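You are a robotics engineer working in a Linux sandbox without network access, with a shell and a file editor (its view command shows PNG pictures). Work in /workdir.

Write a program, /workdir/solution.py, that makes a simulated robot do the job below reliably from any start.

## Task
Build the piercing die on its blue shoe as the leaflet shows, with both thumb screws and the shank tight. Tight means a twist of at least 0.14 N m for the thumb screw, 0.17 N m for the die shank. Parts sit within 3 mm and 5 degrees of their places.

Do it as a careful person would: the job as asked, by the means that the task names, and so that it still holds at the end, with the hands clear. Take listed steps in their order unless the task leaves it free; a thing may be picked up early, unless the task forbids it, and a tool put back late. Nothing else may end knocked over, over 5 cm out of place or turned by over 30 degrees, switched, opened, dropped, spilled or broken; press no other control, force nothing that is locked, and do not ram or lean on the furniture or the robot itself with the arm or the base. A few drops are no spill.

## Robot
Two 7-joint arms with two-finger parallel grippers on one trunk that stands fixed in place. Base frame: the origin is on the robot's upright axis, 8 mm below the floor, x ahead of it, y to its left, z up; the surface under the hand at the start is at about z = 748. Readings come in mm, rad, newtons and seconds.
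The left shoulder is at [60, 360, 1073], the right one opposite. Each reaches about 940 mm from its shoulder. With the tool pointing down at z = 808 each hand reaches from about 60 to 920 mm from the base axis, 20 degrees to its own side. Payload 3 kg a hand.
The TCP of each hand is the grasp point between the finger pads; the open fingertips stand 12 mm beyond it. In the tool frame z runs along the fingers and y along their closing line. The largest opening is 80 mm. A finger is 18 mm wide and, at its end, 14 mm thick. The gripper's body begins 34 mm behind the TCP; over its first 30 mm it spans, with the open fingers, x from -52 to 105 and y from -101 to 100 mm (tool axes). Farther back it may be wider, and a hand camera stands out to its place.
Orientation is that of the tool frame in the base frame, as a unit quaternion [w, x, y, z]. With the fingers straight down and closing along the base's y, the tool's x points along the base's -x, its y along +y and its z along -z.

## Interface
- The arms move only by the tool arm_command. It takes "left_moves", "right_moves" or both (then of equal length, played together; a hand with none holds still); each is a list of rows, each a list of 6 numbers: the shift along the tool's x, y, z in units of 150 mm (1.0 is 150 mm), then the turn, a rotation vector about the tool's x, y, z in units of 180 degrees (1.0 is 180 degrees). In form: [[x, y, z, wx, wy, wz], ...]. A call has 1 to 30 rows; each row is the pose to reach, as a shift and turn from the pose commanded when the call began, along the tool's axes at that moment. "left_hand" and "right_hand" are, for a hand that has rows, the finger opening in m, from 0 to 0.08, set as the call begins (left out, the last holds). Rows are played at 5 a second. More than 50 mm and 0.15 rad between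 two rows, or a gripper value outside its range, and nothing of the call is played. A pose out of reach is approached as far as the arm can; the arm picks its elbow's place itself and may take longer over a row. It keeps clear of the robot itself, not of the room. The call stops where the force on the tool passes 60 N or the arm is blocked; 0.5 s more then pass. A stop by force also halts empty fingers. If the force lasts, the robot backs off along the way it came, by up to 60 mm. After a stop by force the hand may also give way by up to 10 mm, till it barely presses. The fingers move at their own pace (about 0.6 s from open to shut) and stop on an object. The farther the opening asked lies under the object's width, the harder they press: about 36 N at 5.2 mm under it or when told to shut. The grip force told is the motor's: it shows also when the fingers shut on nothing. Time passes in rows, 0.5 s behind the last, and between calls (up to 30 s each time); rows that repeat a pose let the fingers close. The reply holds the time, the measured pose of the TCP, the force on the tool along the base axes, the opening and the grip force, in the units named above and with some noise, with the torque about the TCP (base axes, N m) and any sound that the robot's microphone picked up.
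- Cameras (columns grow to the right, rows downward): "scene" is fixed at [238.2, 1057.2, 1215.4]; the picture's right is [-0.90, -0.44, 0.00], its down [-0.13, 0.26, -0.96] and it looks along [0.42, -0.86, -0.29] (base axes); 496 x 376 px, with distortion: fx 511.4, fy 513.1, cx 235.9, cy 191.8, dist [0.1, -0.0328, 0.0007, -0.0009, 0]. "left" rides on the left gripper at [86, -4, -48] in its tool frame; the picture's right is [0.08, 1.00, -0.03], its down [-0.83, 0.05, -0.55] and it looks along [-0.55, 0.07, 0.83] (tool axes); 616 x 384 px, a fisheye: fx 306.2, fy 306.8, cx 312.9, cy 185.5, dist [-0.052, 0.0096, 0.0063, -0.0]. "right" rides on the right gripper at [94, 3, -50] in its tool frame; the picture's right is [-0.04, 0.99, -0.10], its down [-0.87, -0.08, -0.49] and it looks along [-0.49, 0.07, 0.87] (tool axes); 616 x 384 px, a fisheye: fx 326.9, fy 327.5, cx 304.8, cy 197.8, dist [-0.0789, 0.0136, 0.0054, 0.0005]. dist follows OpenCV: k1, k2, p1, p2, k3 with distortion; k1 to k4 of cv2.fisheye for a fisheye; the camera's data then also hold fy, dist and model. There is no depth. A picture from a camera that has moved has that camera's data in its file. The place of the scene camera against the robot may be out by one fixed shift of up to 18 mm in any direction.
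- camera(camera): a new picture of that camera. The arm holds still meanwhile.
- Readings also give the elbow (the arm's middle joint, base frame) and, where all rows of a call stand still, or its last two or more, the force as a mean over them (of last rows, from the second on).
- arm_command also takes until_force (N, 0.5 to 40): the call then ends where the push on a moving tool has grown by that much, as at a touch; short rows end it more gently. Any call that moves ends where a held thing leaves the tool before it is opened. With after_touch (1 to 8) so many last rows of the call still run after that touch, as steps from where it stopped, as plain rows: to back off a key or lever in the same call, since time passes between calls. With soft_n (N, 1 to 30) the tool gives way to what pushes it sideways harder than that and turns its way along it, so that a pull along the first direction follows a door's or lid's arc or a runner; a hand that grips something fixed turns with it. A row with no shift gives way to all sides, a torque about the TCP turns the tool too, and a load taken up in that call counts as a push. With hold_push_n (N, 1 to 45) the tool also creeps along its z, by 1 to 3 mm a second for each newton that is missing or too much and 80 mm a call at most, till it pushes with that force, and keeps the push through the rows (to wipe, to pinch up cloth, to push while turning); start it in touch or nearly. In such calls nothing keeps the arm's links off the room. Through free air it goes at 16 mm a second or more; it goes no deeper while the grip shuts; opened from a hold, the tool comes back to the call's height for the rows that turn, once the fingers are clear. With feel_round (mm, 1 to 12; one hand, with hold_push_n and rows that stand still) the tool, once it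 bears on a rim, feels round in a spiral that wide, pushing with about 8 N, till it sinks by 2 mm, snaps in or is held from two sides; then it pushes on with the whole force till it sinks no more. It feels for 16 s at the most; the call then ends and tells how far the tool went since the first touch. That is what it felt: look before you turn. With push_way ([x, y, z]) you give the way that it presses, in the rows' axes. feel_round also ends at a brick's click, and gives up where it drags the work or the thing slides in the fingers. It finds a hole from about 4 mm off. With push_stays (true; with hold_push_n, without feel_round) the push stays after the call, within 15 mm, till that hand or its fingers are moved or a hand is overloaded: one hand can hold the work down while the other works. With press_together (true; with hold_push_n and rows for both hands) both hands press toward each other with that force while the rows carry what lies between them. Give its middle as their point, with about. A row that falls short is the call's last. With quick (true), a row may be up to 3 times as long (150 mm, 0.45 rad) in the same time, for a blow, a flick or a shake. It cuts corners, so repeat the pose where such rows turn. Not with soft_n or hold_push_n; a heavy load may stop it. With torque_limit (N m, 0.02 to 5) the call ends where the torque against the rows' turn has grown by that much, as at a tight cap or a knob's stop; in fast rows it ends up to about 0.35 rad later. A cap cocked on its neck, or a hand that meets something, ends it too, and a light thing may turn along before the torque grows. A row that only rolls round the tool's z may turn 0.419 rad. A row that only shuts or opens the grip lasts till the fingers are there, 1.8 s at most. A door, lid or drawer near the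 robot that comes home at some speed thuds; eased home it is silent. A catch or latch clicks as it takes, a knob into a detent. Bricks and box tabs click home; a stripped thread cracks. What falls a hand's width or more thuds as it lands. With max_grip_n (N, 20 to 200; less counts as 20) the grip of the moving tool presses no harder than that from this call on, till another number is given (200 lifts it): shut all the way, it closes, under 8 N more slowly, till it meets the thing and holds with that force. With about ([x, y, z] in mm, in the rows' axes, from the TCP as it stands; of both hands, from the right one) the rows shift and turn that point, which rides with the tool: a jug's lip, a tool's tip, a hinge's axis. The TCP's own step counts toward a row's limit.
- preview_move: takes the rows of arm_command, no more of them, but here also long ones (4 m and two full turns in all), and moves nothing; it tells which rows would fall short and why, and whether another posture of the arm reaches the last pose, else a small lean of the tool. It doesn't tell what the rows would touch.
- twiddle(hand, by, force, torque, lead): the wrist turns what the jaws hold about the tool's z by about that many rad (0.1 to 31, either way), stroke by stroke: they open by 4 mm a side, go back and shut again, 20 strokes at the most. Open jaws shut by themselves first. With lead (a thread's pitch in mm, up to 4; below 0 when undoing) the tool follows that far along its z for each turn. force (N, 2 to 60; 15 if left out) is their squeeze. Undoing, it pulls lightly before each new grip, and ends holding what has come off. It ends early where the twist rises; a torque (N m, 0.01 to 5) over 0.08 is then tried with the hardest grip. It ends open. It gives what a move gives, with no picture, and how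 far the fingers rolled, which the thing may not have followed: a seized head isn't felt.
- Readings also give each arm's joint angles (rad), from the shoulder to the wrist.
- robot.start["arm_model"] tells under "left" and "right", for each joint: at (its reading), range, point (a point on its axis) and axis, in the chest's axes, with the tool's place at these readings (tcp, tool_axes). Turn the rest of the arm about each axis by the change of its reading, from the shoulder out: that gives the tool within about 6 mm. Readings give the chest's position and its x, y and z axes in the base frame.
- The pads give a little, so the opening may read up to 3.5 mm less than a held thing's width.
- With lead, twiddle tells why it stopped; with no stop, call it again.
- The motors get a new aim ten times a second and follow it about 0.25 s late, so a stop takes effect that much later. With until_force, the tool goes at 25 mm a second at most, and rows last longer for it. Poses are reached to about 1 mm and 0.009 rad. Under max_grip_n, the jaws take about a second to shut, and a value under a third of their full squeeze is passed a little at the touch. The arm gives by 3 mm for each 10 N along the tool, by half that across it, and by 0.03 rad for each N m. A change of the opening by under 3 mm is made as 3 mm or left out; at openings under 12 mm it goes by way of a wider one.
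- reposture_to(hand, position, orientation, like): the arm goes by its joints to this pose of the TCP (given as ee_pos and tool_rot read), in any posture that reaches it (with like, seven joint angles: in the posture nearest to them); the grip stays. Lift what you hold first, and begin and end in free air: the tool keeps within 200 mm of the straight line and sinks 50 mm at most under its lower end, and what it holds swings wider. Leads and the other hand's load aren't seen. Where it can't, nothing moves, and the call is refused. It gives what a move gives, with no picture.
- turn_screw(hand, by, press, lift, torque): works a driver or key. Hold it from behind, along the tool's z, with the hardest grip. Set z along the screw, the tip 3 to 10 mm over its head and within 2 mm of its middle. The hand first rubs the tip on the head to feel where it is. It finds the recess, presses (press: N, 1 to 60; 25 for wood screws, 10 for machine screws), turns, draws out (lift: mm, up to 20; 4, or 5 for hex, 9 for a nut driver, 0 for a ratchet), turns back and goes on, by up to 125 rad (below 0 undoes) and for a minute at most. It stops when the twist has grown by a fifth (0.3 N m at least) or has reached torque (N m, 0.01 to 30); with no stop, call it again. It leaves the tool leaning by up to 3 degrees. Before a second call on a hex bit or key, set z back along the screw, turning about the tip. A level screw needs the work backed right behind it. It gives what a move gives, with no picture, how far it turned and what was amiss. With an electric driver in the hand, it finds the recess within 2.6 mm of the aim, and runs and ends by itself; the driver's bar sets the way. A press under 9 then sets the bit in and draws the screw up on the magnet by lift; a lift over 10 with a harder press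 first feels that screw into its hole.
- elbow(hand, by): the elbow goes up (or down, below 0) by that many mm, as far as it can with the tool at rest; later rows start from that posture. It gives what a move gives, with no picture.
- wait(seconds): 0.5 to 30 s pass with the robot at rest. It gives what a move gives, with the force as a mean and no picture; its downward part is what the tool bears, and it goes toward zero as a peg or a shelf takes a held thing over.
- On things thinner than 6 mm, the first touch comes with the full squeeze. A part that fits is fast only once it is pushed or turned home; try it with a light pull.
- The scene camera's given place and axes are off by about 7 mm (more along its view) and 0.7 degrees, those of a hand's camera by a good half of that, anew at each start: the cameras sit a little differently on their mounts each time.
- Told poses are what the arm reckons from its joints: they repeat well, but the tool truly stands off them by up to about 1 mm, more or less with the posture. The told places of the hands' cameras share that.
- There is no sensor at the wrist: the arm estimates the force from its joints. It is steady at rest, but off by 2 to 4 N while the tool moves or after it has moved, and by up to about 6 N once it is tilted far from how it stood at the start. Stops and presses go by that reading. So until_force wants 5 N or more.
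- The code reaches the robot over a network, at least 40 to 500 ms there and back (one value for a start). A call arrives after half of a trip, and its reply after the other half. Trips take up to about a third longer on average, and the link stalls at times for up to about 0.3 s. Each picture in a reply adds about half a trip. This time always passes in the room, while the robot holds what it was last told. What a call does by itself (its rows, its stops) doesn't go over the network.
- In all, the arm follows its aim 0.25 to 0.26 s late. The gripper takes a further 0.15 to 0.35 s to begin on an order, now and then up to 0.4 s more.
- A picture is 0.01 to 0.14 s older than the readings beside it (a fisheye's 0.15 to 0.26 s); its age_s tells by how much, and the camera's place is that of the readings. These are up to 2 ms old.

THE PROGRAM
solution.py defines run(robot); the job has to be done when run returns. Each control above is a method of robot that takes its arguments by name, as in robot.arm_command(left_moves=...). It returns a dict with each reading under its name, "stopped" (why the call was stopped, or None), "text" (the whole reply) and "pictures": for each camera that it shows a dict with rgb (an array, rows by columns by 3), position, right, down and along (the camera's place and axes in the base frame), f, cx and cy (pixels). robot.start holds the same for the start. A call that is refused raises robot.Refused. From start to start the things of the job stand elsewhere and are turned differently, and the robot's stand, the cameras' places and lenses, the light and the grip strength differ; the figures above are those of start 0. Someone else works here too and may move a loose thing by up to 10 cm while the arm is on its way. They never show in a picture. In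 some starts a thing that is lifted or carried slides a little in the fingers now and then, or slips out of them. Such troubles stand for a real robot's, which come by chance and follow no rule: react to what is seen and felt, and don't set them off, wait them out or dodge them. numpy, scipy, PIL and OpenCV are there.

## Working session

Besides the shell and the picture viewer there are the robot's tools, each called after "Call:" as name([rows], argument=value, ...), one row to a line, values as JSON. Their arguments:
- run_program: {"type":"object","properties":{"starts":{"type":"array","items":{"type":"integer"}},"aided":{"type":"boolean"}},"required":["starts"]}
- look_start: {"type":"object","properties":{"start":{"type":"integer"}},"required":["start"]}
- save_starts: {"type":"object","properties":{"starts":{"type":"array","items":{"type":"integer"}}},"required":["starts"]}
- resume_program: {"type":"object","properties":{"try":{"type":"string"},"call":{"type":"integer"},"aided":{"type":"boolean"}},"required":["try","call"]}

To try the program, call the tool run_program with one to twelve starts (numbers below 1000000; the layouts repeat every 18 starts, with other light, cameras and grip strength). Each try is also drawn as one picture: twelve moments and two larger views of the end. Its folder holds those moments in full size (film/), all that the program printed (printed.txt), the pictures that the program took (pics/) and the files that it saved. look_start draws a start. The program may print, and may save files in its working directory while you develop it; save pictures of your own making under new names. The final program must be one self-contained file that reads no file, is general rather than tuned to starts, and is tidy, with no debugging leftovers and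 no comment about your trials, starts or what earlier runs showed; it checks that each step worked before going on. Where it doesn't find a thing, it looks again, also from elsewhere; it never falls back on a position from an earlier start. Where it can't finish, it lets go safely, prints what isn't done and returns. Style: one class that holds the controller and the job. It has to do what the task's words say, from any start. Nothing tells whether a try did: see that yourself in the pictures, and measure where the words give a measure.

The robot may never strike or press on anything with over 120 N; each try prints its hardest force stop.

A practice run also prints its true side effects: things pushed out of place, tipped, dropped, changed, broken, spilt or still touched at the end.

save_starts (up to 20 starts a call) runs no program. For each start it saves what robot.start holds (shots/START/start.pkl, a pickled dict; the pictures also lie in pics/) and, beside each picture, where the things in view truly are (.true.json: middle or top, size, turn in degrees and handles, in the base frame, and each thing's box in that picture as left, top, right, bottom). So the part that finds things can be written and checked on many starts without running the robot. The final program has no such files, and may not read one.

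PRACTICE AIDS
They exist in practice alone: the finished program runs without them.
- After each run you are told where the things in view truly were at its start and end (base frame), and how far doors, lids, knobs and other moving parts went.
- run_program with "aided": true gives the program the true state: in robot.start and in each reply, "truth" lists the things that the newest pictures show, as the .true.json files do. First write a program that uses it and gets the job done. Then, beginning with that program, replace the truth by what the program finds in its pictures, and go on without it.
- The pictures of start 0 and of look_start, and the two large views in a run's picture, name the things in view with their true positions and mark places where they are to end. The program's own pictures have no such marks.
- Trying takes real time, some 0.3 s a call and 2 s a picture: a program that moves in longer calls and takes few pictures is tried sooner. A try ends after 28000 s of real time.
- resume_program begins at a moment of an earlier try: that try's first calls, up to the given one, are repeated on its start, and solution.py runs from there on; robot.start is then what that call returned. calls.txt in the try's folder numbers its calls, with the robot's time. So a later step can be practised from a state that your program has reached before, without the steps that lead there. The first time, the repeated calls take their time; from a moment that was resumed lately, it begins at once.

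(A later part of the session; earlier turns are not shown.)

```bash
cd /workdir; cat dev/p9_job.py
```

```text
    # ------------------------------------------------------------------------ fitting parts

    def base_of(self, seat):
        return next(thing for thing in self.things if thing.kind == seat.base)

    def seat_pose(self, seat, above=0.):
        return self.base_of(seat).pose @ frame(pos=np.r_[seat.place, seat.top + above] * self.scale)

    def goal_of(self, seat):
        return Record(pose=self.seat_pose(seat, seat.short), floor=self.base_of(seat).pose[2, 3])

    def open_seats(self):
        """The empty seats of the leaflet's present step."""
        empty = [seat for seat in self.seats if seat.part is None]
        return [seat for seat in empty if seat.kind == empty[0].kind]

    def occupy(self, seat, part):
        part.seat, seat.part, part.pose = seat, part, self.seat_pose(seat)

    def vacate(self, seat, pose):
        """Counts a seat's part as loose again, at a pose or else as lost."""
        part, base = seat.part, self.base_of(seat)
        part.last, part.pose, part.seat, seat.part = part.pose[:3, 3], pose, None, None
        part.floor, part.ground = base.pose[2, 3], ['blue', SHAPES[base.kind].colour]

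    def view_slab(self, hand, slab, like):
        """Looks at a slab of the die, if need be from other sides, and measures it; gives the pictures."""
        views = []
        for _ in range(2):
            holes = placed(slab.pose, SHAPES[slab.kind].holes * (1.1, 1.1, 0))
            views = self.stereo(hand, holes, (110, 140, 175, 210, 250), like=like, unlike=views)
            if self.measure_slab(slab, views):
                return views
            self.locate(hand, self.shoe)
        raise Failure(f'the {slab.kind} is not seen in its place')

    def measure_slab(self, slab, views, windows=(4, 2, 1, 0.5)):
        """Measures a slab that is about where it is thought to be; False where it is not seen."""
        views = [Record(**{**vars(view), 'free': self.free_part(view, slab.pose[2, 3])}) for view in views]
        sag = self.level + SHAPES['shoe'].length * self.scale - self.shoe.pose[2, 3]
        result = self.fit_resting(views, slab.kind, shifted(slab.pose, sag * UP), 0, windows)
        self.note('slab', slab.kind, result.support, result.pose[:3, 3], result.pose[:3, 3] - slab.pose[:3, 3], np.degrees(heading(result.pose[:3, 1])))
        if result.support > 0.62:
            self.carry_along(slab, result.pose)
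        return result.support > 0.62

    def work_in(self, hand, seat, views):
        """Works the held part into or over its seat; False where it does not enter."""
        part, base = self.held[hand], self.base_of(seat)
        length = SHAPES[part.kind].length * self.scale
        entry = (seat.meet - seat.top) * self.scale + length
        self.carry_over(hand, self.goal_of(seat), entry + 20 - seat.short)
        view, grip = self.picture(hand), part.grip
        self.measure_slab(base, views + [view], (2, 1, 0.5))
        self.measure_grip(hand, view)
        if part.grip is not grip:
            self.carry_over(hand, self.goal_of(seat), entry + 20 - seat.short)
        foot, home = placed(part.grip, -length * UP), self.seat_pose(seat)[:3, 3] - length * UP

        def left_over():
            return placed(self.tool(hand), foot)[2] - home[2]

        self.settle(hand, foot, home + (entry + 3) * UP)
        self.lower(hand, left_over() + 4)
        self.note('touch', part.kind, 'left', left_over(), 'of', entry, placed(self.tool(hand), foot) - home, self.force(hand))
        for force in (12, 20, 30):
            if left_over() > seat.short + force / 10:
                self.wring(hand, force, foot, (0.26, 0.16, 0.06) if SHAPES[part.kind].round else (0.015,))
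                self.note('wrung', force, placed(self.tool(hand), foot) - home, self.force(hand))
            if left_over() > entry - 3 and force < 30:
                self.press(hand, force, feel_round=force / 6)
                self.note('felt', placed(self.tool(hand), foot) - home, self.force(hand))
            if entry - 3 > left_over() > seat.short + 12:
                self.lower(hand, left_over())
        if left_over() < min(entry - 4, seat.short + 8):
            self.carry_along(base, shifted(base.pose, (placed(self.tool(hand), foot) - home) * (1, 1, 0)))
            seat.proud = left_over()
            return True
        self.withdraw(hand)
        return False

    def insert(self, hand, seat, views):
        part = self.held[hand]
        if not self.work_in(hand, seat, views):
            views = self.view_slab(hand, self.base_of(seat), self.aim[hand])
            if not self.work_in(hand, seat, views):
                raise Failure(f'the {part.kind} does not find its seat')
        self.occupy(seat, part)
        self.release(hand)
        self.check_seat(hand, seat)

    def upright_pose(self, point, gap):
        tools = frame(np.array([attitude(yaw) for yaw in np.radians(np.arange(0, 360, 10))]), point)
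        return self.choose_pose(HANDS, tools, gap)

    def press_home(self, seat):
        """Presses a part down with the closed fingertips and feels that it sits at its height."""
        tip, top = FINGERTIP * UP, self.seat_pose(seat)[:3, 3]
        hand, tool = self.upright_pose(top + (FINGERTIP + 3) * UP, 0)
        self.reach(hand, shifted(tool, 25 * UP))
        self.set_gap(hand, 0)
        self.lower(hand, 30)
        for force in (15, 30, 44, 45, 45, 51, 52):
            (self.press if force <= 45 else self.bear_down)(hand, force)
            proud = placed(self.tool(hand), tip)[2] - top[2]
            self.note('pressed', force, proud, self.force(hand))
            if proud < (1.5 if force < 45 else 2.2):
                break
        self.withdraw(hand)
        if proud < -4:
            self.vacate(seat, None)
            raise Failure(f'the {seat.kind} is not felt in its seat')
        if proud > max(6, seat.proud - 1):      # it is jammed, and is best taken out and set in anew
            self.vacate(seat, shifted(seat.part.pose, proud * UP))
        seat.proud = proud
        if proud > 2.5:
            raise Failure(f'the {seat.kind} stands {proud:.0f} mm proud')

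    def turn_head(self, hand, seat, **options):
        """Turns a screw's head between the fingers; True where the twist rose."""
        height = seat.part.pose[2, 3] + 5 - self.tool(hand)[2, 3]
        self.shift(hand, height * UP, until_force=10)
        self.reading = self.robot.twiddle(hand=hand, lead=THREAD_PITCH * self.scale, **options)
        self.aim[hand] = self.tool(hand)
        self.note('tw', options, self.tool(hand)[:3, 3] - seat.part.pose[:3, 3], self.reading['stopped'], self.reading['fingers rolled'], self.reading['strokes'], self.spy_on(hand, seat))
        return any(words in (self.reading['stopped'] or '') for words in ('twist', 'too hard'))

    def tighten(self, seat):
        """Runs a screw down lightly, then tightens it by a short turn, which cannot swing the shoe round."""
        part, gap = seat.part, grip_width(seat.kind, self.scale) + PICK_OPENING
        hand, tool = self.upright_pose(part.pose[:3, 3] + 5 * UP, gap)
        self.view_slab(hand, self.base_of(seat), tool)
        self.reach(hand, frame(tool[:3, :3], part.pose[:3, 3] + 35 * UP))
        self.set_gap(hand, gap)
        self.settle(hand, np.zeros(3), part.pose[:3, 3] + 5 * UP)
        torques = iter(TIGHT[seat.kind] * (1.05 + 0.6 ** np.arange(1, 11)))     # weak fingers slip at the higher ones
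        tight = any(self.turn_head(hand, seat, by=31, force=20, torque=0.1)
                    and self.turn_head(hand, seat, by=0.5, force=60, torque=next(torques)) for _ in range(10))
        self.withdraw(hand)
        if not tight:
            raise Failure(f'the {seat.kind} does not get tight')
        seat.proud = 0
        self.view_slab(hand, self.base_of(seat), tool)
        self.check_seat(hand, seat)
        if seat.proud > 2.5:
            raise Failure(f'the {seat.kind} is tight but stands {seat.proud:.0f} mm proud')

    def seen_proud(self, seat, views):
        """How high pictures show a part over its seat, and how well they show it there."""
        part, floor = seat.part, self.base_of(seat).pose[2, 3]
        views = self.bare(views, part.pose[2, 3], [], [part])
        result = self.fit_upright(views, part.kind, part.pose, floor, seat.short + 10)
        return result.pose[2, 3] - part.pose[2, 3], result.support

    def check_seat(self, hand, seat):
        """Looks whether a part stands in its seat, and how high; it is taken for lost where it does not."""
        part = seat.part
        proud, support = self.seen_proud(seat, [self.picture(hand)])
        if support < 0.65 or proud > max(seat.proud, 0) + 2.5:
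            proud, support = self.seen_proud(seat, self.stereo(hand, self.landmarks(part)))
        self.note('SEATED', part.kind, support, proud, seat.proud, [round(t['foot_top_z'][1] - part.pose[2, 3], 1) for t in self.robot.truth or [] if norm(np.array(t['centre'][:2]) - part.pose[:2, 3]) < 4 and part.kind in t['name']])
        if support < 0.45:
            self.vacate(seat, None)
            raise Failure(f'the {part.kind} is not in its seat')
        seat.proud = max(seat.proud, proud)

    def top_offset(self, hand, seat):
        """How far the part on top of the die stands beside its place over the shoe."""
        part, base = seat.part, self.base_of(seat)
        views = self.stereo(hand, self.outline(base), (140, 175, 210, 250))
        bare = self.bare(views, part.pose[2, 3], [], [part])
        result = max((self.fit_resting(bare, part.kind, shifted(part.pose, way), base.pose[2, 3], (4, 2, 1, 0.5))
                      for way in circle(5, 6)), key=lambda result: result.support)
        self.note('TOP', result.support, (result.pose - part.pose)[:3, 3])
        if result.support > 0.45:
            self.carry_along(part, frame(part.pose[:3, :3], result.pose[:3, 3]))
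            if self.measure_slab(self.shoe, views):
                return (result.pose - part.pose)[:3, 3] * (1, 1, 0)
        self.locate(hand, self.shoe)
        raise Failure(f'the {part.kind} is not seen over the shoe')

    def draw_top(self, seat, offset):
        """Grips that part where it stands and draws it to its place."""
        spot = Record(pose=shifted(seat.part.pose, offset), floor=self.base_of(seat).pose[2, 3] + 8)
        plan = self.plan(seat.part, spot, spot)
        if plan is None:
            raise Failure(f'no hand gets at the {seat.kind}')
        hand, top = plan.hand, placed(np.linalg.inv(plan.pick), spot.pose[:3, 3])
        self.note('DRAW', hand, plan.cost, plan.pick[:3, 2], top)
        self.reach(hand, shifted(plan.pick, 45 * UP))
        self.set_gap(hand, plan.opening)
        if self.settle(hand, top, spot.pose[:3, 3]):
            self.set_gap(hand, 0)
            self.settle(hand, top, seat.part.pose[:3, 3])
            self.set_gap(hand, plan.opening)
        self.withdraw(hand)

    def straighten(self, seat):
        """The posts have play in the shoe; where they lean, the top is drawn back over it."""
        hand = self.nearer_hand(seat.part.pose[:3, 3])
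        for tolerance in (1.3, 1.6, 2, 2.4):
            offset = self.top_offset(hand, seat)
            self.note('OFFSET', offset @ self.shoe.pose[:3, :3], self.true_top())
            if norm(offset) < tolerance:
                return
            self.draw_top(seat, offset)
        raise Failure('the posts keep leaning')

    # ------------------------------------------------------------------------ the job

    def choose_part(self, seat):
        """The handiest part for a seat, and its plan; one that has fallen goes first."""
        def cost(plan):
            return plan.cost if plan else np.inf

        def ease(pose):
            lying = Record(pose=pose, floor=part.floor)
            return cost(self.plan(part, lying, self.goal_of(seat))), cost(self.plan(part, lying, lying))

        parts = self.loose_parts(seat.kind)
        parts = [part for part in parts if part.last is not None and part.floor > self.level + 2] or parts
        for part in parts:
            if SHAPES[part.kind].plain and abs(part.pose[2, 2]) < 0.5:      # either end may be its top
                part.pose = min((part.pose, tilted(part.kind, part.pose, self.scale, (np.pi, 0, 0))), key=ease)
        options = [(part, self.plan(part, part, self.goal_of(seat))) for part in parts]
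        return min(options, key=lambda option: cost(option[1]))

    def fill(self, seat):
        """Brings the handiest part of the right kind to a seat, by way of the bench if need be."""
        goal = self.goal_of(seat)
        for relays in range(4):
            part, plan = self.choose_part(seat)
            stopover = None
            if plan is None or (plan.cost > 3.5 and not relays and not self.in_rack(part)):
                stopover = self.stopover(part, goal)
                self.note('relay?', part.kind, plan and plan.cost, stopover and (stopover.cost, stopover.onward))
            if stopover and (plan is None or stopover.onward < plan.cost - 1):
                self.relay(part, stopover)
            elif plan:
                views = self.view_slab(plan.hand, self.base_of(seat), plan.place)
                self.pick(part, goal, plan)
                return self.insert(plan.hand, seat, views)
            else:
                self.free_up(part)
        raise Failure(f'no grip brings the {seat.kind} to its seat')

    def complete(self, seat):
        if seat.part is None:
            self.fill(seat)
        if seat.kind in TIGHT:
            self.tighten(seat)
        elif seat.proud > 1.2 and seat.kind != 'spring':
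            self.press_home(seat)

    def find_lost(self):
        """Searches for the parts whose place is not known: where they were last, then everywhere."""
        def search(points, **wishes):
            for point in points:
                if self.lost_parts():
                    self.search_at(point, **wishes)

        for part in self.loose_parts():
            if part.missed and part.pose is not None:
                self.note('MISSED', part.kind)
                part.last, part.pose = part.pose[:3, 3], None
        search([part.last for part in self.lost_parts() if part.last is not None], heights=(170, 200, 240, 280))
        for aside in (70, -70, 0):
            if self.lost_parts():
                self.search_bench(self.overview(aside), 0.6)
            search(self.hiding_places() if aside > 0 else ())
        if self.lost_parts():
            raise Failure(f'the {self.lost_parts()[0].kind} is not found')

    def let_go(self):
        """Gets the hands clear of the work and empty."""
        for hand in HANDS:
            if hand not in self.parked:
                self.withdraw(hand)
            if self.held[hand] is not None:
                self.put_aside(hand)

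    def attempt(self, step, *arguments, tries=8):
        """Does a step; after a failure it clears the hands, finds what got lost and starts over."""
        for tried in range(tries):
            try:
                if tried or any(self.held.values()):
                    self.let_go()
                if step != self.survey:
                    self.find_lost()
                return step(*arguments)
            except Exception as failure:
                self.note('FAILURE', failure if isinstance(failure, Failure) else traceback.format_exc())
                if tried == tries - 1:
                    raise
                print(f'At {self.reading["time"]:.0f} s: {failure}; trying again.')

    def run(self):
        done = 0
        try:
            self.attempt(self.survey, tries=3)
            self.checkpoint('survey')
            home = self.shoe.pose
            self.attempt(self.bring_shoe_near)
            for seat in self.seats:
                self.checkpoint(seat.kind)
                if seat.kind == 'post':
                    with suppress(Failure):
                        self.attempt(self.fetch_from_behind, tries=4)
                self.attempt(self.complete, seat)
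                done += 1
            self.attempt(self.drag, self.shoe, home, 22, False, tries=2)
            self.attempt(self.straighten, self.seats[-1], tries=3)
            print('The die is built, with both thumb screws and the shank tight.')
        except Exception as failure:
            left = ', '.join(seat.kind for seat in self.seats[done:]) or 'setting the die back straight'
            print(f'Stopped: {failure}. Not done: {left}.')
            with suppress(Failure, self.robot.Refused):
                self.let_go()
        for hand in HANDS:
            with suppress(Failure, self.robot.Refused):
                self.park(hand)
```

```bash
cd /workdir; cat dev/p4_arm.py; cat dev/p5_look.py
```

```text
class Failure(Exception):
    """A step that did not work."""


class DieBuilder:
    """Drives the two arms and does the job."""

    def __init__(self, robot):
        self.robot = robot
        self.reading = robot.start
        chest = np.array(robot.start['chest position'])
        self.shoulder = {h: chest + robot.start['arm_model'][h]['point'][0] for h in HANDS}
        self.aim = {h: self.tool(h) for h in HANDS}         # the commanded pose, as far as known
        self.aim_age = {h: 1 for h in HANDS}
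        self.held = {h: None for h in HANDS}
        self.parked = set()
        self.unreached = {h: [] for h in HANDS}
        self.correction = {h: None for h in HANDS}
        self.latest = {h: self.view_of(robot.start, h, None) for h in HANDS}
        self.seats = [Record(kind=kind, place=place, base=base, top=top, meet=meet, short=short, part=None, proud=None)
                      for kind, places, base, top, meet, short in STEPS for place in places]
        self.parts = [Record(kind=seat.kind, pose=None, floor=None, ground=None, last=None, missed=False,
                             seat=None, grip=None, width=None) for seat in self.seats]
        self.shoe, self.block, self.leaflet = (Record(kind=kind, pose=None) for kind in ('shoe', 'block', 'leaflet'))
        self.things = [self.shoe, self.block, self.leaflet, *self.parts]
        self.bench = None                                   # the corners of its outline
        self.level, self.scale = BENCH_LEVEL, 0.96          # first guesses; the survey measures both

    # ------------------------------------------------------------------------ readings

    def tool(self, hand):
        w, x, y, z = self.reading[hand + '_tool_rot']
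        return frame(Rotation.from_quat([x, y, z, w]).as_matrix(), self.reading[hand + '_ee_pos'])

    def gap(self, hand):
        return self.reading[hand + '_finger_gap']

    def force(self, hand):
        return np.array(self.reading[hand + '_contact_force'])

    def joints(self, hand):
        return np.array(self.reading[hand + '_joint angles'])

    def winding(self, hand):
        """How far the joints that turn an arm about its own length are from their middles."""
        return np.abs(self.joints(hand)[[0, 2, 4]]).max()

    def view_of(self, reply, hand, green):
        return make_view(reply['pictures'][hand], hand, self.tool(hand), self.gap(hand), self.correction[hand], green)

    def picture(self, hand):
        self.latest[hand] = self.view_of(self.robot.camera(camera=hand), hand, self.latest[hand].green)
        self.notice_moves(self.latest[hand])
        return self.latest[hand]

    # ------------------------------------------------------------------------ reach and room

    def wrist(self, hand, tools, toward=None):
        """Where the wrist lies when it is turned toward the shoulder or a given way, and the way to it."""
        axis = tools[..., :3, 2]
        flange = tools[..., :3, 3] - 207 * axis
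        toward = self.shoulder[hand] - flange if toward is None else toward
        way = unit(toward - axis * np.sum(toward * axis, -1, keepdims=True))
        return flange + 88 * way, way

    def forearm(self, hand, tools):
        """The way from the wrist to the raised elbow."""
        arm = self.shoulder[hand] - self.wrist(hand, tools)[0]
        cos = np.minimum((norm(arm) ** 2 + FOREARM ** 2 - UPPER_ARM ** 2) / (2 * norm(arm) * FOREARM), 1)[..., None]
        return cos * unit(arm) + np.sqrt(1 - cos ** 2) * unit(UP - unit(arm) * unit(arm)[..., 2:])

    def stretch(self, hand, tools):
        return norm(self.wrist(hand, tools)[0] - self.shoulder[hand])

    def twist(self, hand, tools):
        """The last joint's angle from the middle of its range, anticlockwise from above."""
        way = self.wrist(hand, tools)[1]
        angle = np.arctan2(np.sum(way * tools[..., :3, 1], -1), np.sum(way * tools[..., :3, 0], -1))
        return wrap(angle + SIDE[hand] * np.pi / 4)

    def bend(self, hand, tools):
        """How far the hand is bent up from the line of the forearm."""
        outward = unit((self.wrist(hand, tools)[0] - self.shoulder[hand]) * (1, 1, 0))
        of_hand, of_forearm = (np.arctan2(np.sum(way * outward, -1), -way[..., 2])
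                               for way in (tools[..., :3, 2], -self.forearm(hand, tools)))
        return of_hand - of_forearm

    def strain(self, hand, tools):
        """A cost that grows toward the limits of an arm and is infinite beyond them."""
        stretch, twist, bend = self.stretch(hand, tools), np.abs(self.twist(hand, tools)), self.bend(hand, tools)
        cost = (ramp(stretch, FULL_STRETCH - 25, FULL_STRETCH) ** 2 + ramp(bend, 0.15, 0.33)
                + 0.5 * ramp(twist, 1.9, 2.65) + 0.03 * twist)
        for pose in self.unreached[hand]:
            alike = (norm(tools[..., :3, 3] - pose[:3, 3]) < 100) & (norm(tools[..., :3, 0] - pose[:3, 0]) < 0.5)
            cost = cost + 3 * alike
        return np.where((stretch < FULL_STRETCH) & (twist < 2.65) & (bend < 0.33), cost, np.inf)

    def obstacles(self, without=(), also=()):
        rows = [(0, 0, 0, 0, 0, 0, 0), *also]
        for thing in self.things:
            if thing.pose is not None and not any(thing is other for other in (*without, *self.held.values())):
                rows += prisms(thing.kind, thing.pose, self.scale)
        return np.array(rows)

    def safe_height(self):
        """A height above all that may be there without being known; what has fallen may lie on other things."""
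        def top(part):
            shape = SHAPES[part.kind]
            if part.last is None:
                return self.level + shape.length
            return shape.length + max(thing.pose[2, 3] + 15 * (not shape.round) for thing in self.bearers([part]))

        return max([self.level + 20, *map(top, self.lost_parts())]) + 15

    def bearers(self, parts):
        """What parts can come to rest on: any of them on a slab, and a slab also on pins and posts."""
        flat = not all(SHAPES[part.kind].round for part in parts)
        return [thing for thing in (self.shoe, self.block, *self.parts)
                if thing.pose is not None and (flat or not SHAPES[thing.kind].round)]

    def load_points(self, hand):
        part = self.held[hand]
        return placed(part.grip, np.vstack(solids(part.kind, self.scale))) if part else np.zeros((0, 3))

    def arm_balls(self, hand, tool, points):
        """The hand's points and the forearm, at both likely places of the wrist, as centres and radii."""
        forearm = self.forearm(hand, tool)
        centres = [placed(tool, [*points, -140 * UP, -200 * UP])]
        for wrist, way in (self.wrist(hand, tool), self.wrist(hand, tool, forearm + 0.2 * UP)):
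            centres.append(wrist + FOREARM_BALLS[:, :2] @ (forearm, SIDE[hand] * np.cross(way, tool[:3, 2])))
        return np.vstack(centres), np.r_[np.zeros(len(points)), 58, 55, np.tile(FOREARM_BALLS[:, 2], 2)]

    def clearance(self, hand, tool, points, obstacles):
        centres, radii = self.arm_balls(hand, tool, points)
        ahead = (centres - tool[:3, 3]) @ tool[:3, 2]
        under_arm = (centres[:, 2] - radii)[radii > 0].min() - 25
        near = obstacles[plan_distance(tool[:3, 3], obstacles) < np.where(obstacles[:, 6] > under_arm, 450, 150)]
        flat = plan_distance(centres, np.vstack([obstacles[:1], near]))
        above = centres[:, 2, None] - np.r_[0, near[:, 6]]
        apart = np.hypot(np.maximum(flat, 0), np.maximum(above, 0)) + np.minimum(np.maximum(flat, above), 0)
        apart += np.clip(4 * above, 0, 6) * (ahead > 0)[:, None]        # fingertips may pass low
        over_bench = centres[:, 2] - radii - self.level + 50 * (ahead > -8)
        return min((apart - radii[:, None]).min(), over_bench.min())

    def crowding(self, hand, tool, points, obstacles):
        room = self.clearance(hand, tool, points, obstacles)
        return 1.5 * (1 - ramp(room, 1, 9)) ** 2 if room > 1 else np.inf

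    def choose_pose(self, hands, tools, gap, costs=0., onward=0., without=(), also=()):
        """The hand and the one of some poses that is the easiest to reach and has room."""
        obstacles, body, options = self.obstacles(without, also), hand_points(gap), []
        for hand in hands:
            turn = np.abs(self.twist(hand, tools) - self.twist(hand, self.aim[hand]))
            strain = np.maximum(self.strain(hand, tools), self.strain(hand, shifted(tools, onward)))
            effort = costs + strain + 0.05 * turn + 0.4 * (hand in self.parked)
            i, cost = self.cheapest(effort, lambda i: self.crowding(hand, tools[i], body, obstacles))
            options.append((cost, hand, i))
        _, hand, i = min(options)
        if i is None:
            raise Failure(f'no hand gets to {tools[0, :3, 3].round()}')
        return hand, tools[i]

    def cheapest(self, costs, surcharge):
        """The index with the lowest cost plus surcharge(index), and that sum; few are worked out."""
        best, lowest = None, np.inf
        for i in np.argsort(costs)[:1500]:
            if costs[i] >= lowest:
                break
            total = costs[i] + surcharge(i)
            if total < lowest:
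                best, lowest = i, total
        return best, lowest

    # ------------------------------------------------------------------------ moving

    def rows(self, hand, poses):
        steps = np.linalg.inv(self.aim[hand]) @ np.array(poses)
        return np.c_[steps[:, :3, 3] / 150, rotvec(steps[:, :3, :3]) / np.pi]

    def play(self, hand, poses, **options):
        """Sends poses of the tool as rows; False where the arm stopped early."""
        for first in range(0, len(poses), 30):
            some, start = poses[first:first + 30], self.aim[hand]
            self.reading = self.robot.arm_command(**{hand + '_moves': self.rows(hand, some).tolist()}, **options)
            self.track_aim(hand, start, some[-1], options)
            self.check_hold(hand)
            if 'leant on' in self.reading['text']:
                self.unreached[hand].append(some[-1])
            if self.reading['stopped'] or 'out of reach' in self.reading['text']:
                return False
        return True

    def check_hold(self, hand):
        part = self.held[hand]
        if part is not None and self.gap(hand) < max(part.width - 6, 2):
            self.held[hand], part.pose, part.last = None, None, self.tool(hand)[:3, 3]
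            raise Failure(f'the {part.kind} slipped out of the fingers')

    def track_aim(self, hand, start, end, options):
        """Rows count from the commanded pose, which the replies do not give: keep up with it."""
        tool, text = self.tool(hand), self.reading['text']
        yielding = 'hold_push_n' in options or 'soft_n' in options
        if "row's line" in text and not yielding:
            way = unit(end[:3, 3] - start[:3, 3])
            self.aim[hand] = shifted(end, way * ((tool[:3, 3] - end[:3, 3]) @ way))
        elif self.reading['stopped'] or 'out of reach' in text or yielding:
            self.aim[hand], self.aim_age[hand] = tool, 1
        else:
            self.aim[hand] = end

    def blend_aim(self, hand):
        """In free air the tool scatters about the commanded pose, which sharpens its estimate."""
        self.aim_age[hand] = min(self.aim_age[hand] + 1, 8)
        error = np.linalg.inv(self.aim[hand]) @ self.tool(hand)
        gain = 1 if norm(error[:3, 3]) > 3 else 1 / self.aim_age[hand]
        self.aim[hand] = self.aim[hand] @ frame(rotation(gain * rotvec(error[:3, :3])), gain * error[:3, 3])

    def sweep(self, hand, start, end, shares):
        """Poses between two, turning the way that the last joint's range allows."""
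        def split(pose):
            axis = np.cross(-UP, pose[:3, 2])
            swing = unit(axis) * np.arctan2(norm(axis), -pose[2, 2])
            return swing, heading(-(rotation(-swing) @ pose[:3, 0]))

        (swing, yaw), (end_swing, end_yaw) = split(start), split(end)
        twist = self.twist(hand, end) - self.twist(hand, start)
        turn = twist + wrap(end_yaw - yaw - twist)
        return [frame(rotation(swing + s * (end_swing - swing)) @ attitude(yaw + s * turn),
                      start[:3, 3] + s * (end[:3, 3] - start[:3, 3])) for s in shares]

    def path(self, hand, start, end, step=45.):
        """Rows from one pose to another that start and end gently."""
        probe = np.array(self.sweep(hand, start, end, np.linspace(0, 1, 9)))
        turn = 8 * norm(rotvec(probe[:-1, :3, :3].transpose(0, 2, 1) @ probe[1:, :3, :3])).max()
        full = max(norm(end[:3, 3] - start[:3, 3]) / step, turn / 0.14)
        speeds = np.r_[0.5, np.ones(int(np.ceil(full)) - 1), 0.5] if full > 0.3 else np.ones(1)
        return self.sweep(hand, start, end, np.cumsum(speeds) / speeds.sum())

    def route(self, hand, goals, step=45.):
        legs = zip((self.aim[hand], *goals), goals)
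        return [pose for start, end in legs for pose in self.path(hand, start, end, step)]

    def in_reach(self, hand, *goals):
        poses = self.route(hand, goals)
        rows = self.rows(hand, poses[::-(len(poses) // 30 + 1)][::-1])
        for before, row in zip(rows, rows[1:]):         # a preview wants turns that run on past 180 degrees
            row[3:] = min((row[3:], row[3:] - 2 * unit(row[3:])), key=lambda turn: norm(turn - before[3:]))
        return 'fall short' not in self.robot.preview_move(**{hand + '_moves': rows.tolist()})['text']

    def move(self, hand, *goals, step=45., rest=0, **options):
        poses = self.route(hand, goals, step)
        return self.play(hand, poses + poses[-1:] * rest, **options)

    def shift(self, hand, way, **options):
        return self.move(hand, shifted(self.aim[hand], way), **options)

    def go_over(self, hand, goal, rest):
        """Goes up, across and down to a pose, over everything known; False where it falls short."""
        start, obstacles = self.aim[hand], self.obstacles()
        points = np.vstack([hand_points(self.gap(hand)), self.load_points(hand)])
        height = max(start[2, 3], goal[2, 3])
        slant_is_free = True
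        for pose in self.sweep(hand, start, goal, np.linspace(0, 1, 3 * len(self.path(hand, start, goal)))):
            centres, radii = self.arm_balls(hand, pose, points)
            beside = plan_distance(centres, obstacles) < radii[:, None] + 18
            floor = np.where(beside, obstacles[:, 6], self.safe_height() - 20).max(1)
            lack = (floor + 15 + radii - centres[:, 2]).max()
            height, slant_is_free = max(height, pose[2, 3] + lack), slant_is_free and lack < -50
        over = [] if slant_is_free else [shifted(pose, UP * (height - pose[2, 3])) for pose in (start, goal)]
        for attempt in range(2 if self.in_reach(hand, *over, goal) else 0):
            self.parked.discard(hand)
            self.move(hand, *over[attempt:], goal, step=25 if self.held[hand] else 45, rest=rest)
            if self.reading['stopped'] or 'leant on' in self.reading['text'] or norm(self.force(hand)) > 22:
                raise Failure(f'the {hand} arm met something on its way')
            self.blend_aim(hand)
            error = np.linalg.inv(goal) @ self.tool(hand)
            if norm(error[:3, 3]) < 4 and norm(rotvec(error[:3, :3])) < 0.03:
                return True
        self.note('UNREACHED', hand, goal[:3, 3], goal[:3, 2], goal[:3, 0], self.stretch(hand, goal), self.twist(hand, goal), self.joints(hand))
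        return False

    def travel(self, hand, goal):
        """The same with the other arm out of the way; an arm that is wound up or stuck starts afresh."""
        self.park(OTHER[hand])
        if self.held[hand] is None and self.winding(hand) > 1.8:
            self.park(hand)
        arrived = self.go_over(hand, goal, 3)
        if not arrived and hand not in self.parked:
            self.park(hand)
            arrived = self.go_over(hand, goal, 3)
        if not arrived:
            self.unreached[hand].append(goal)
        return arrived

    def reach(self, hand, goal):
        if not self.travel(hand, goal):
            raise Failure(f'the {hand} arm does not reach {goal[:3, 3].round()}')

    def park(self, hand):
        """Takes an arm out of the way and into a plain posture."""
        if hand not in self.parked:
            home = self.shoulder[hand] + (350, 210 * SIDE[hand], -50)
            if not self.go_over(hand, frame(DOWN, home), 0) or self.winding(hand) > 0.9:
                self.note('REPOSTURE', hand, self.joints(hand))
                self.shift(hand, (home - self.aim[hand][:3, 3]) * UP, step=25)
                self.reading = self.robot.reposture_to(hand=hand, position=home.tolist(), orientation=[0, 0, 1, 0],
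                                                       like=list(self.robot.start[hand + '_joint angles']))
                self.aim[hand], self.aim_age[hand] = self.tool(hand), 1
            self.parked.add(hand)

    def settle(self, hand, point, target, tolerance=0.5):
        """Brings a point of the tool gently to a target, with nudges that take out the arm's scatter."""
        for gain in (1, 0.6, 0.5, 0.5):
            error = target - placed(self.tool(hand), point)
            self.note('  stage', -error, self.force(hand))
            if norm(error[:2]) < tolerance and abs(error[2]) < 0.6:
                break
            if not self.shift(hand, gain * error, step=12, rest=1, until_force=10):
                return False
        return True

    def press_way(self, hand, inward=0.):
        """Downward in the tool's axes. A loaded arm creeps outward, so a firm push is aimed inward."""
        toward = unit((self.shoulder[hand] - self.aim[hand][:3, 3]) * (1, 1, 0))
        return (self.aim[hand][:3, :3].T @ unit(inward * toward - UP)).tolist()

    def lower(self, hand, depth):
        """Goes down by depth at most; True where it touched something."""
        return not self.shift(hand, -depth * UP, step=3, until_force=7)

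    def bear_down(self, hand, force):
        """Loads a touching tool by the arm's own give, so that it sinks only a little if it slips off."""
        for _ in range(4):
            self.shift(hand, (self.force(hand)[2] - force) * ARM_GIVE * UP, step=1.5)
            self.note('  bear', self.force(hand), self.tool(hand)[:3, 3])

    def press(self, hand, force, poses=None, **options):
        way = self.press_way(hand, 0 if options else 0.15)
        self.play(hand, poses or [self.aim[hand]] * 7, hold_push_n=force, push_way=way, **options)

    def wring(self, hand, force, point, angles):
        """Presses while turning to and fro about a point of the tool, as far as there is room."""
        pivot = frame(pos=placed(self.aim[hand], point))
        body, obstacles = hand_points(self.gap(hand)), self.obstacles()

        def turned_by(angle):
            return pivot @ frame(spin(angle)) @ np.linalg.inv(pivot) @ self.aim[hand]

        def has_room(angle):
            return min(self.clearance(hand, turned_by(a), body, obstacles) for a in (angle, -angle)) > 1

        angle = next(filter(has_room, angles), angles[-1])
        self.press(hand, force, [turned_by(angle * np.sin(np.pi * row / 6)) for row in (0, *range(13), 0)])

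    def set_gap(self, hand, gap):
        self.play(hand, [self.aim[hand]], **{hand + '_hand': float(np.clip(gap, 0, 80)) / 1000})

    # ------------------------------------------------------------------------ looking

    def free_part(self, view, height=None, without=()):
        """The mask of a view less what the hand holds and what stands higher than height."""
        mask = view.free.copy()
        part = self.held[view.hand]
        if part is not None and not any(part is other for other in without):
            for solid in solids(part.kind, self.scale):
                blank_out(mask, project(view, placed(view.tool @ part.grip, solid)), 8)
        for x, y, yaw, half_x, half_y, rounding, top in self.obstacles(without) if height else ():
            if top > height + 2 and half_x < LEAFLET_HALF_WIDTH:
                ring = (rim(half_x, half_y, 30)[:, None] + circle(rounding, 8)).reshape(-1, 3)
                corners = np.vstack([placed(frame(spin(yaw), (x, y, z)), ring) for z in (height, top)])
                ahead = unit(corners - view.camera[:3, 3]) @ view.camera[:3, 2] > 0.3
                if ahead.any():
                    blank_out(mask, project(view, corners[ahead]), 2)
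        return mask

    def bare(self, views, height, ground, without=()):
        """Views in which only what lies unknown on a ground stands out."""
        def one(view):
            free, colours = self.free_part(view, height, without), dict(view.colours)
            if height < self.shoe.pose[2, 3] + 2:
                blank_out(free, project(view, placed(self.shoe.pose, LABEL * self.scale)), 4)
            colours['ground'] = np.max([colours[name] for name in ('bench', *ground)], axis=0)
            colours['yellow'] = colours['yellow'] * (1 - colours['wood'] * ('wood' in ground))
            colours['steel'] = colours['steel'] * (0.3 if 'grey' in ground else 1)
            return Record(**{**vars(view), 'free': free, 'colours': colours})

        return [one(view) for view in views]

    def viewpoint(self, hand, points, heights=(125, 160, 200), unlike=(), like=None, beside=None, room=14, above=0.):
        """A pose from which the hand's camera sees points well, and otherwise than the views unlike."""
        view = self.latest[hand]
        mount = np.linalg.inv(view.tool) @ view.camera
        blind = free_of_hand(view, self.gap(hand))
        sample_view = Record(**{**vars(view), 'free': blind})
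        free = cv2.erode(self.free_part(sample_view), np.ones((15, 15)), borderValue=0)
        middle = points.mean(0)
        offsets = np.vstack([circle(r, n, z) for r, n in ((0, 1), (45, 6), (90, 10), (140, 12), (210, 12))
                             for z in heights])
        like = self.aim[hand] if like is None else like
        rots = np.array([attitude(yaw, lean) for lean in np.radians([-30, -15, 0, 15])
                         for yaw in heading(-like[:3, 0]) + np.radians(np.arange(0, 360, 20))])
        tools = frame(rots[:, None], middle + offsets - (rots @ mount[:3, 3])[:, None]).reshape(-1, 4, 4)
        tools = tools[np.isfinite(self.strain(hand, tools))]
        cameras = tools @ mount
        rays = (points - cameras[:, None, :3, 3]) @ cameras[:, :3, :3]
        hidden = 1 - sample(free, to_pixels(view, rays)).mean(1)
        sight, bearing = cameras[:, :3, 3] - middle, unit(rays.mean(1))
        costs = (0.5 * self.strain(hand, tools) + 8 * hidden + norm(sight) / 150 + 3 * (1 - unit(sight)[:, 2])
                 + 0.5 * (1 - bearing[:, 2]) + 0.5 * norm(tools[:, :3, 2] - like[:3, 2])
                 + (0.15 if unlike else 0.5) * np.abs(self.twist(hand, tools) - self.twist(hand, like)))
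        if unlike:
            costs -= 1.5 * np.min([0.7 * norm(tools[:, :3, 0] - old.tool[:3, 0])
                                   + norm(tools[:, :3, 2] - old.tool[:3, 2])
                                   + norm(unit(sight) - unit(old.camera[:3, 3] - middle))
                                   + norm(bearing - unit(placed(np.linalg.inv(old.camera), middle)))
                                   for old in unlike], axis=0)
        if beside is not None:
            costs += 4 * np.maximum(0.65 - norm(unit(sight) - unit(beside.camera[:3, 3] - middle)), 0)
        obstacles = self.obstacles()
        body = np.vstack([hand_points(self.gap(hand)), self.load_points(hand)])

        def surcharge(i):
            if (self.clearance(hand, tools[i], body, obstacles) < room
                    or placed(tools[i], body)[:, 2].min() < max(above, self.safe_height())):
                return np.inf
            lines = points[:, None] + (cameras[i, :3, 3] - points)[:, None] * np.linspace(0.08, 0.8, 16)[:, None]
            blocked = (plan_distance(lines, obstacles) < 1) & (lines[..., 2, None] < obstacles[:, 6])
            return 2 * blocked.any((1, 2)).mean()

        best, _ = self.cheapest(costs, surcharge)
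        if best is None:
            raise Failure(f'the {hand} camera cannot be brought over {middle.round()}')
        return tools[best]

    def look(self, hand, points, **wishes):
        for _ in range(3):
            if self.travel(hand, self.viewpoint(hand, points, **wishes)):
                return self.picture(hand)
        raise Failure(f'the {hand} arm does not bring its camera over {points.mean(0).round()}')
```

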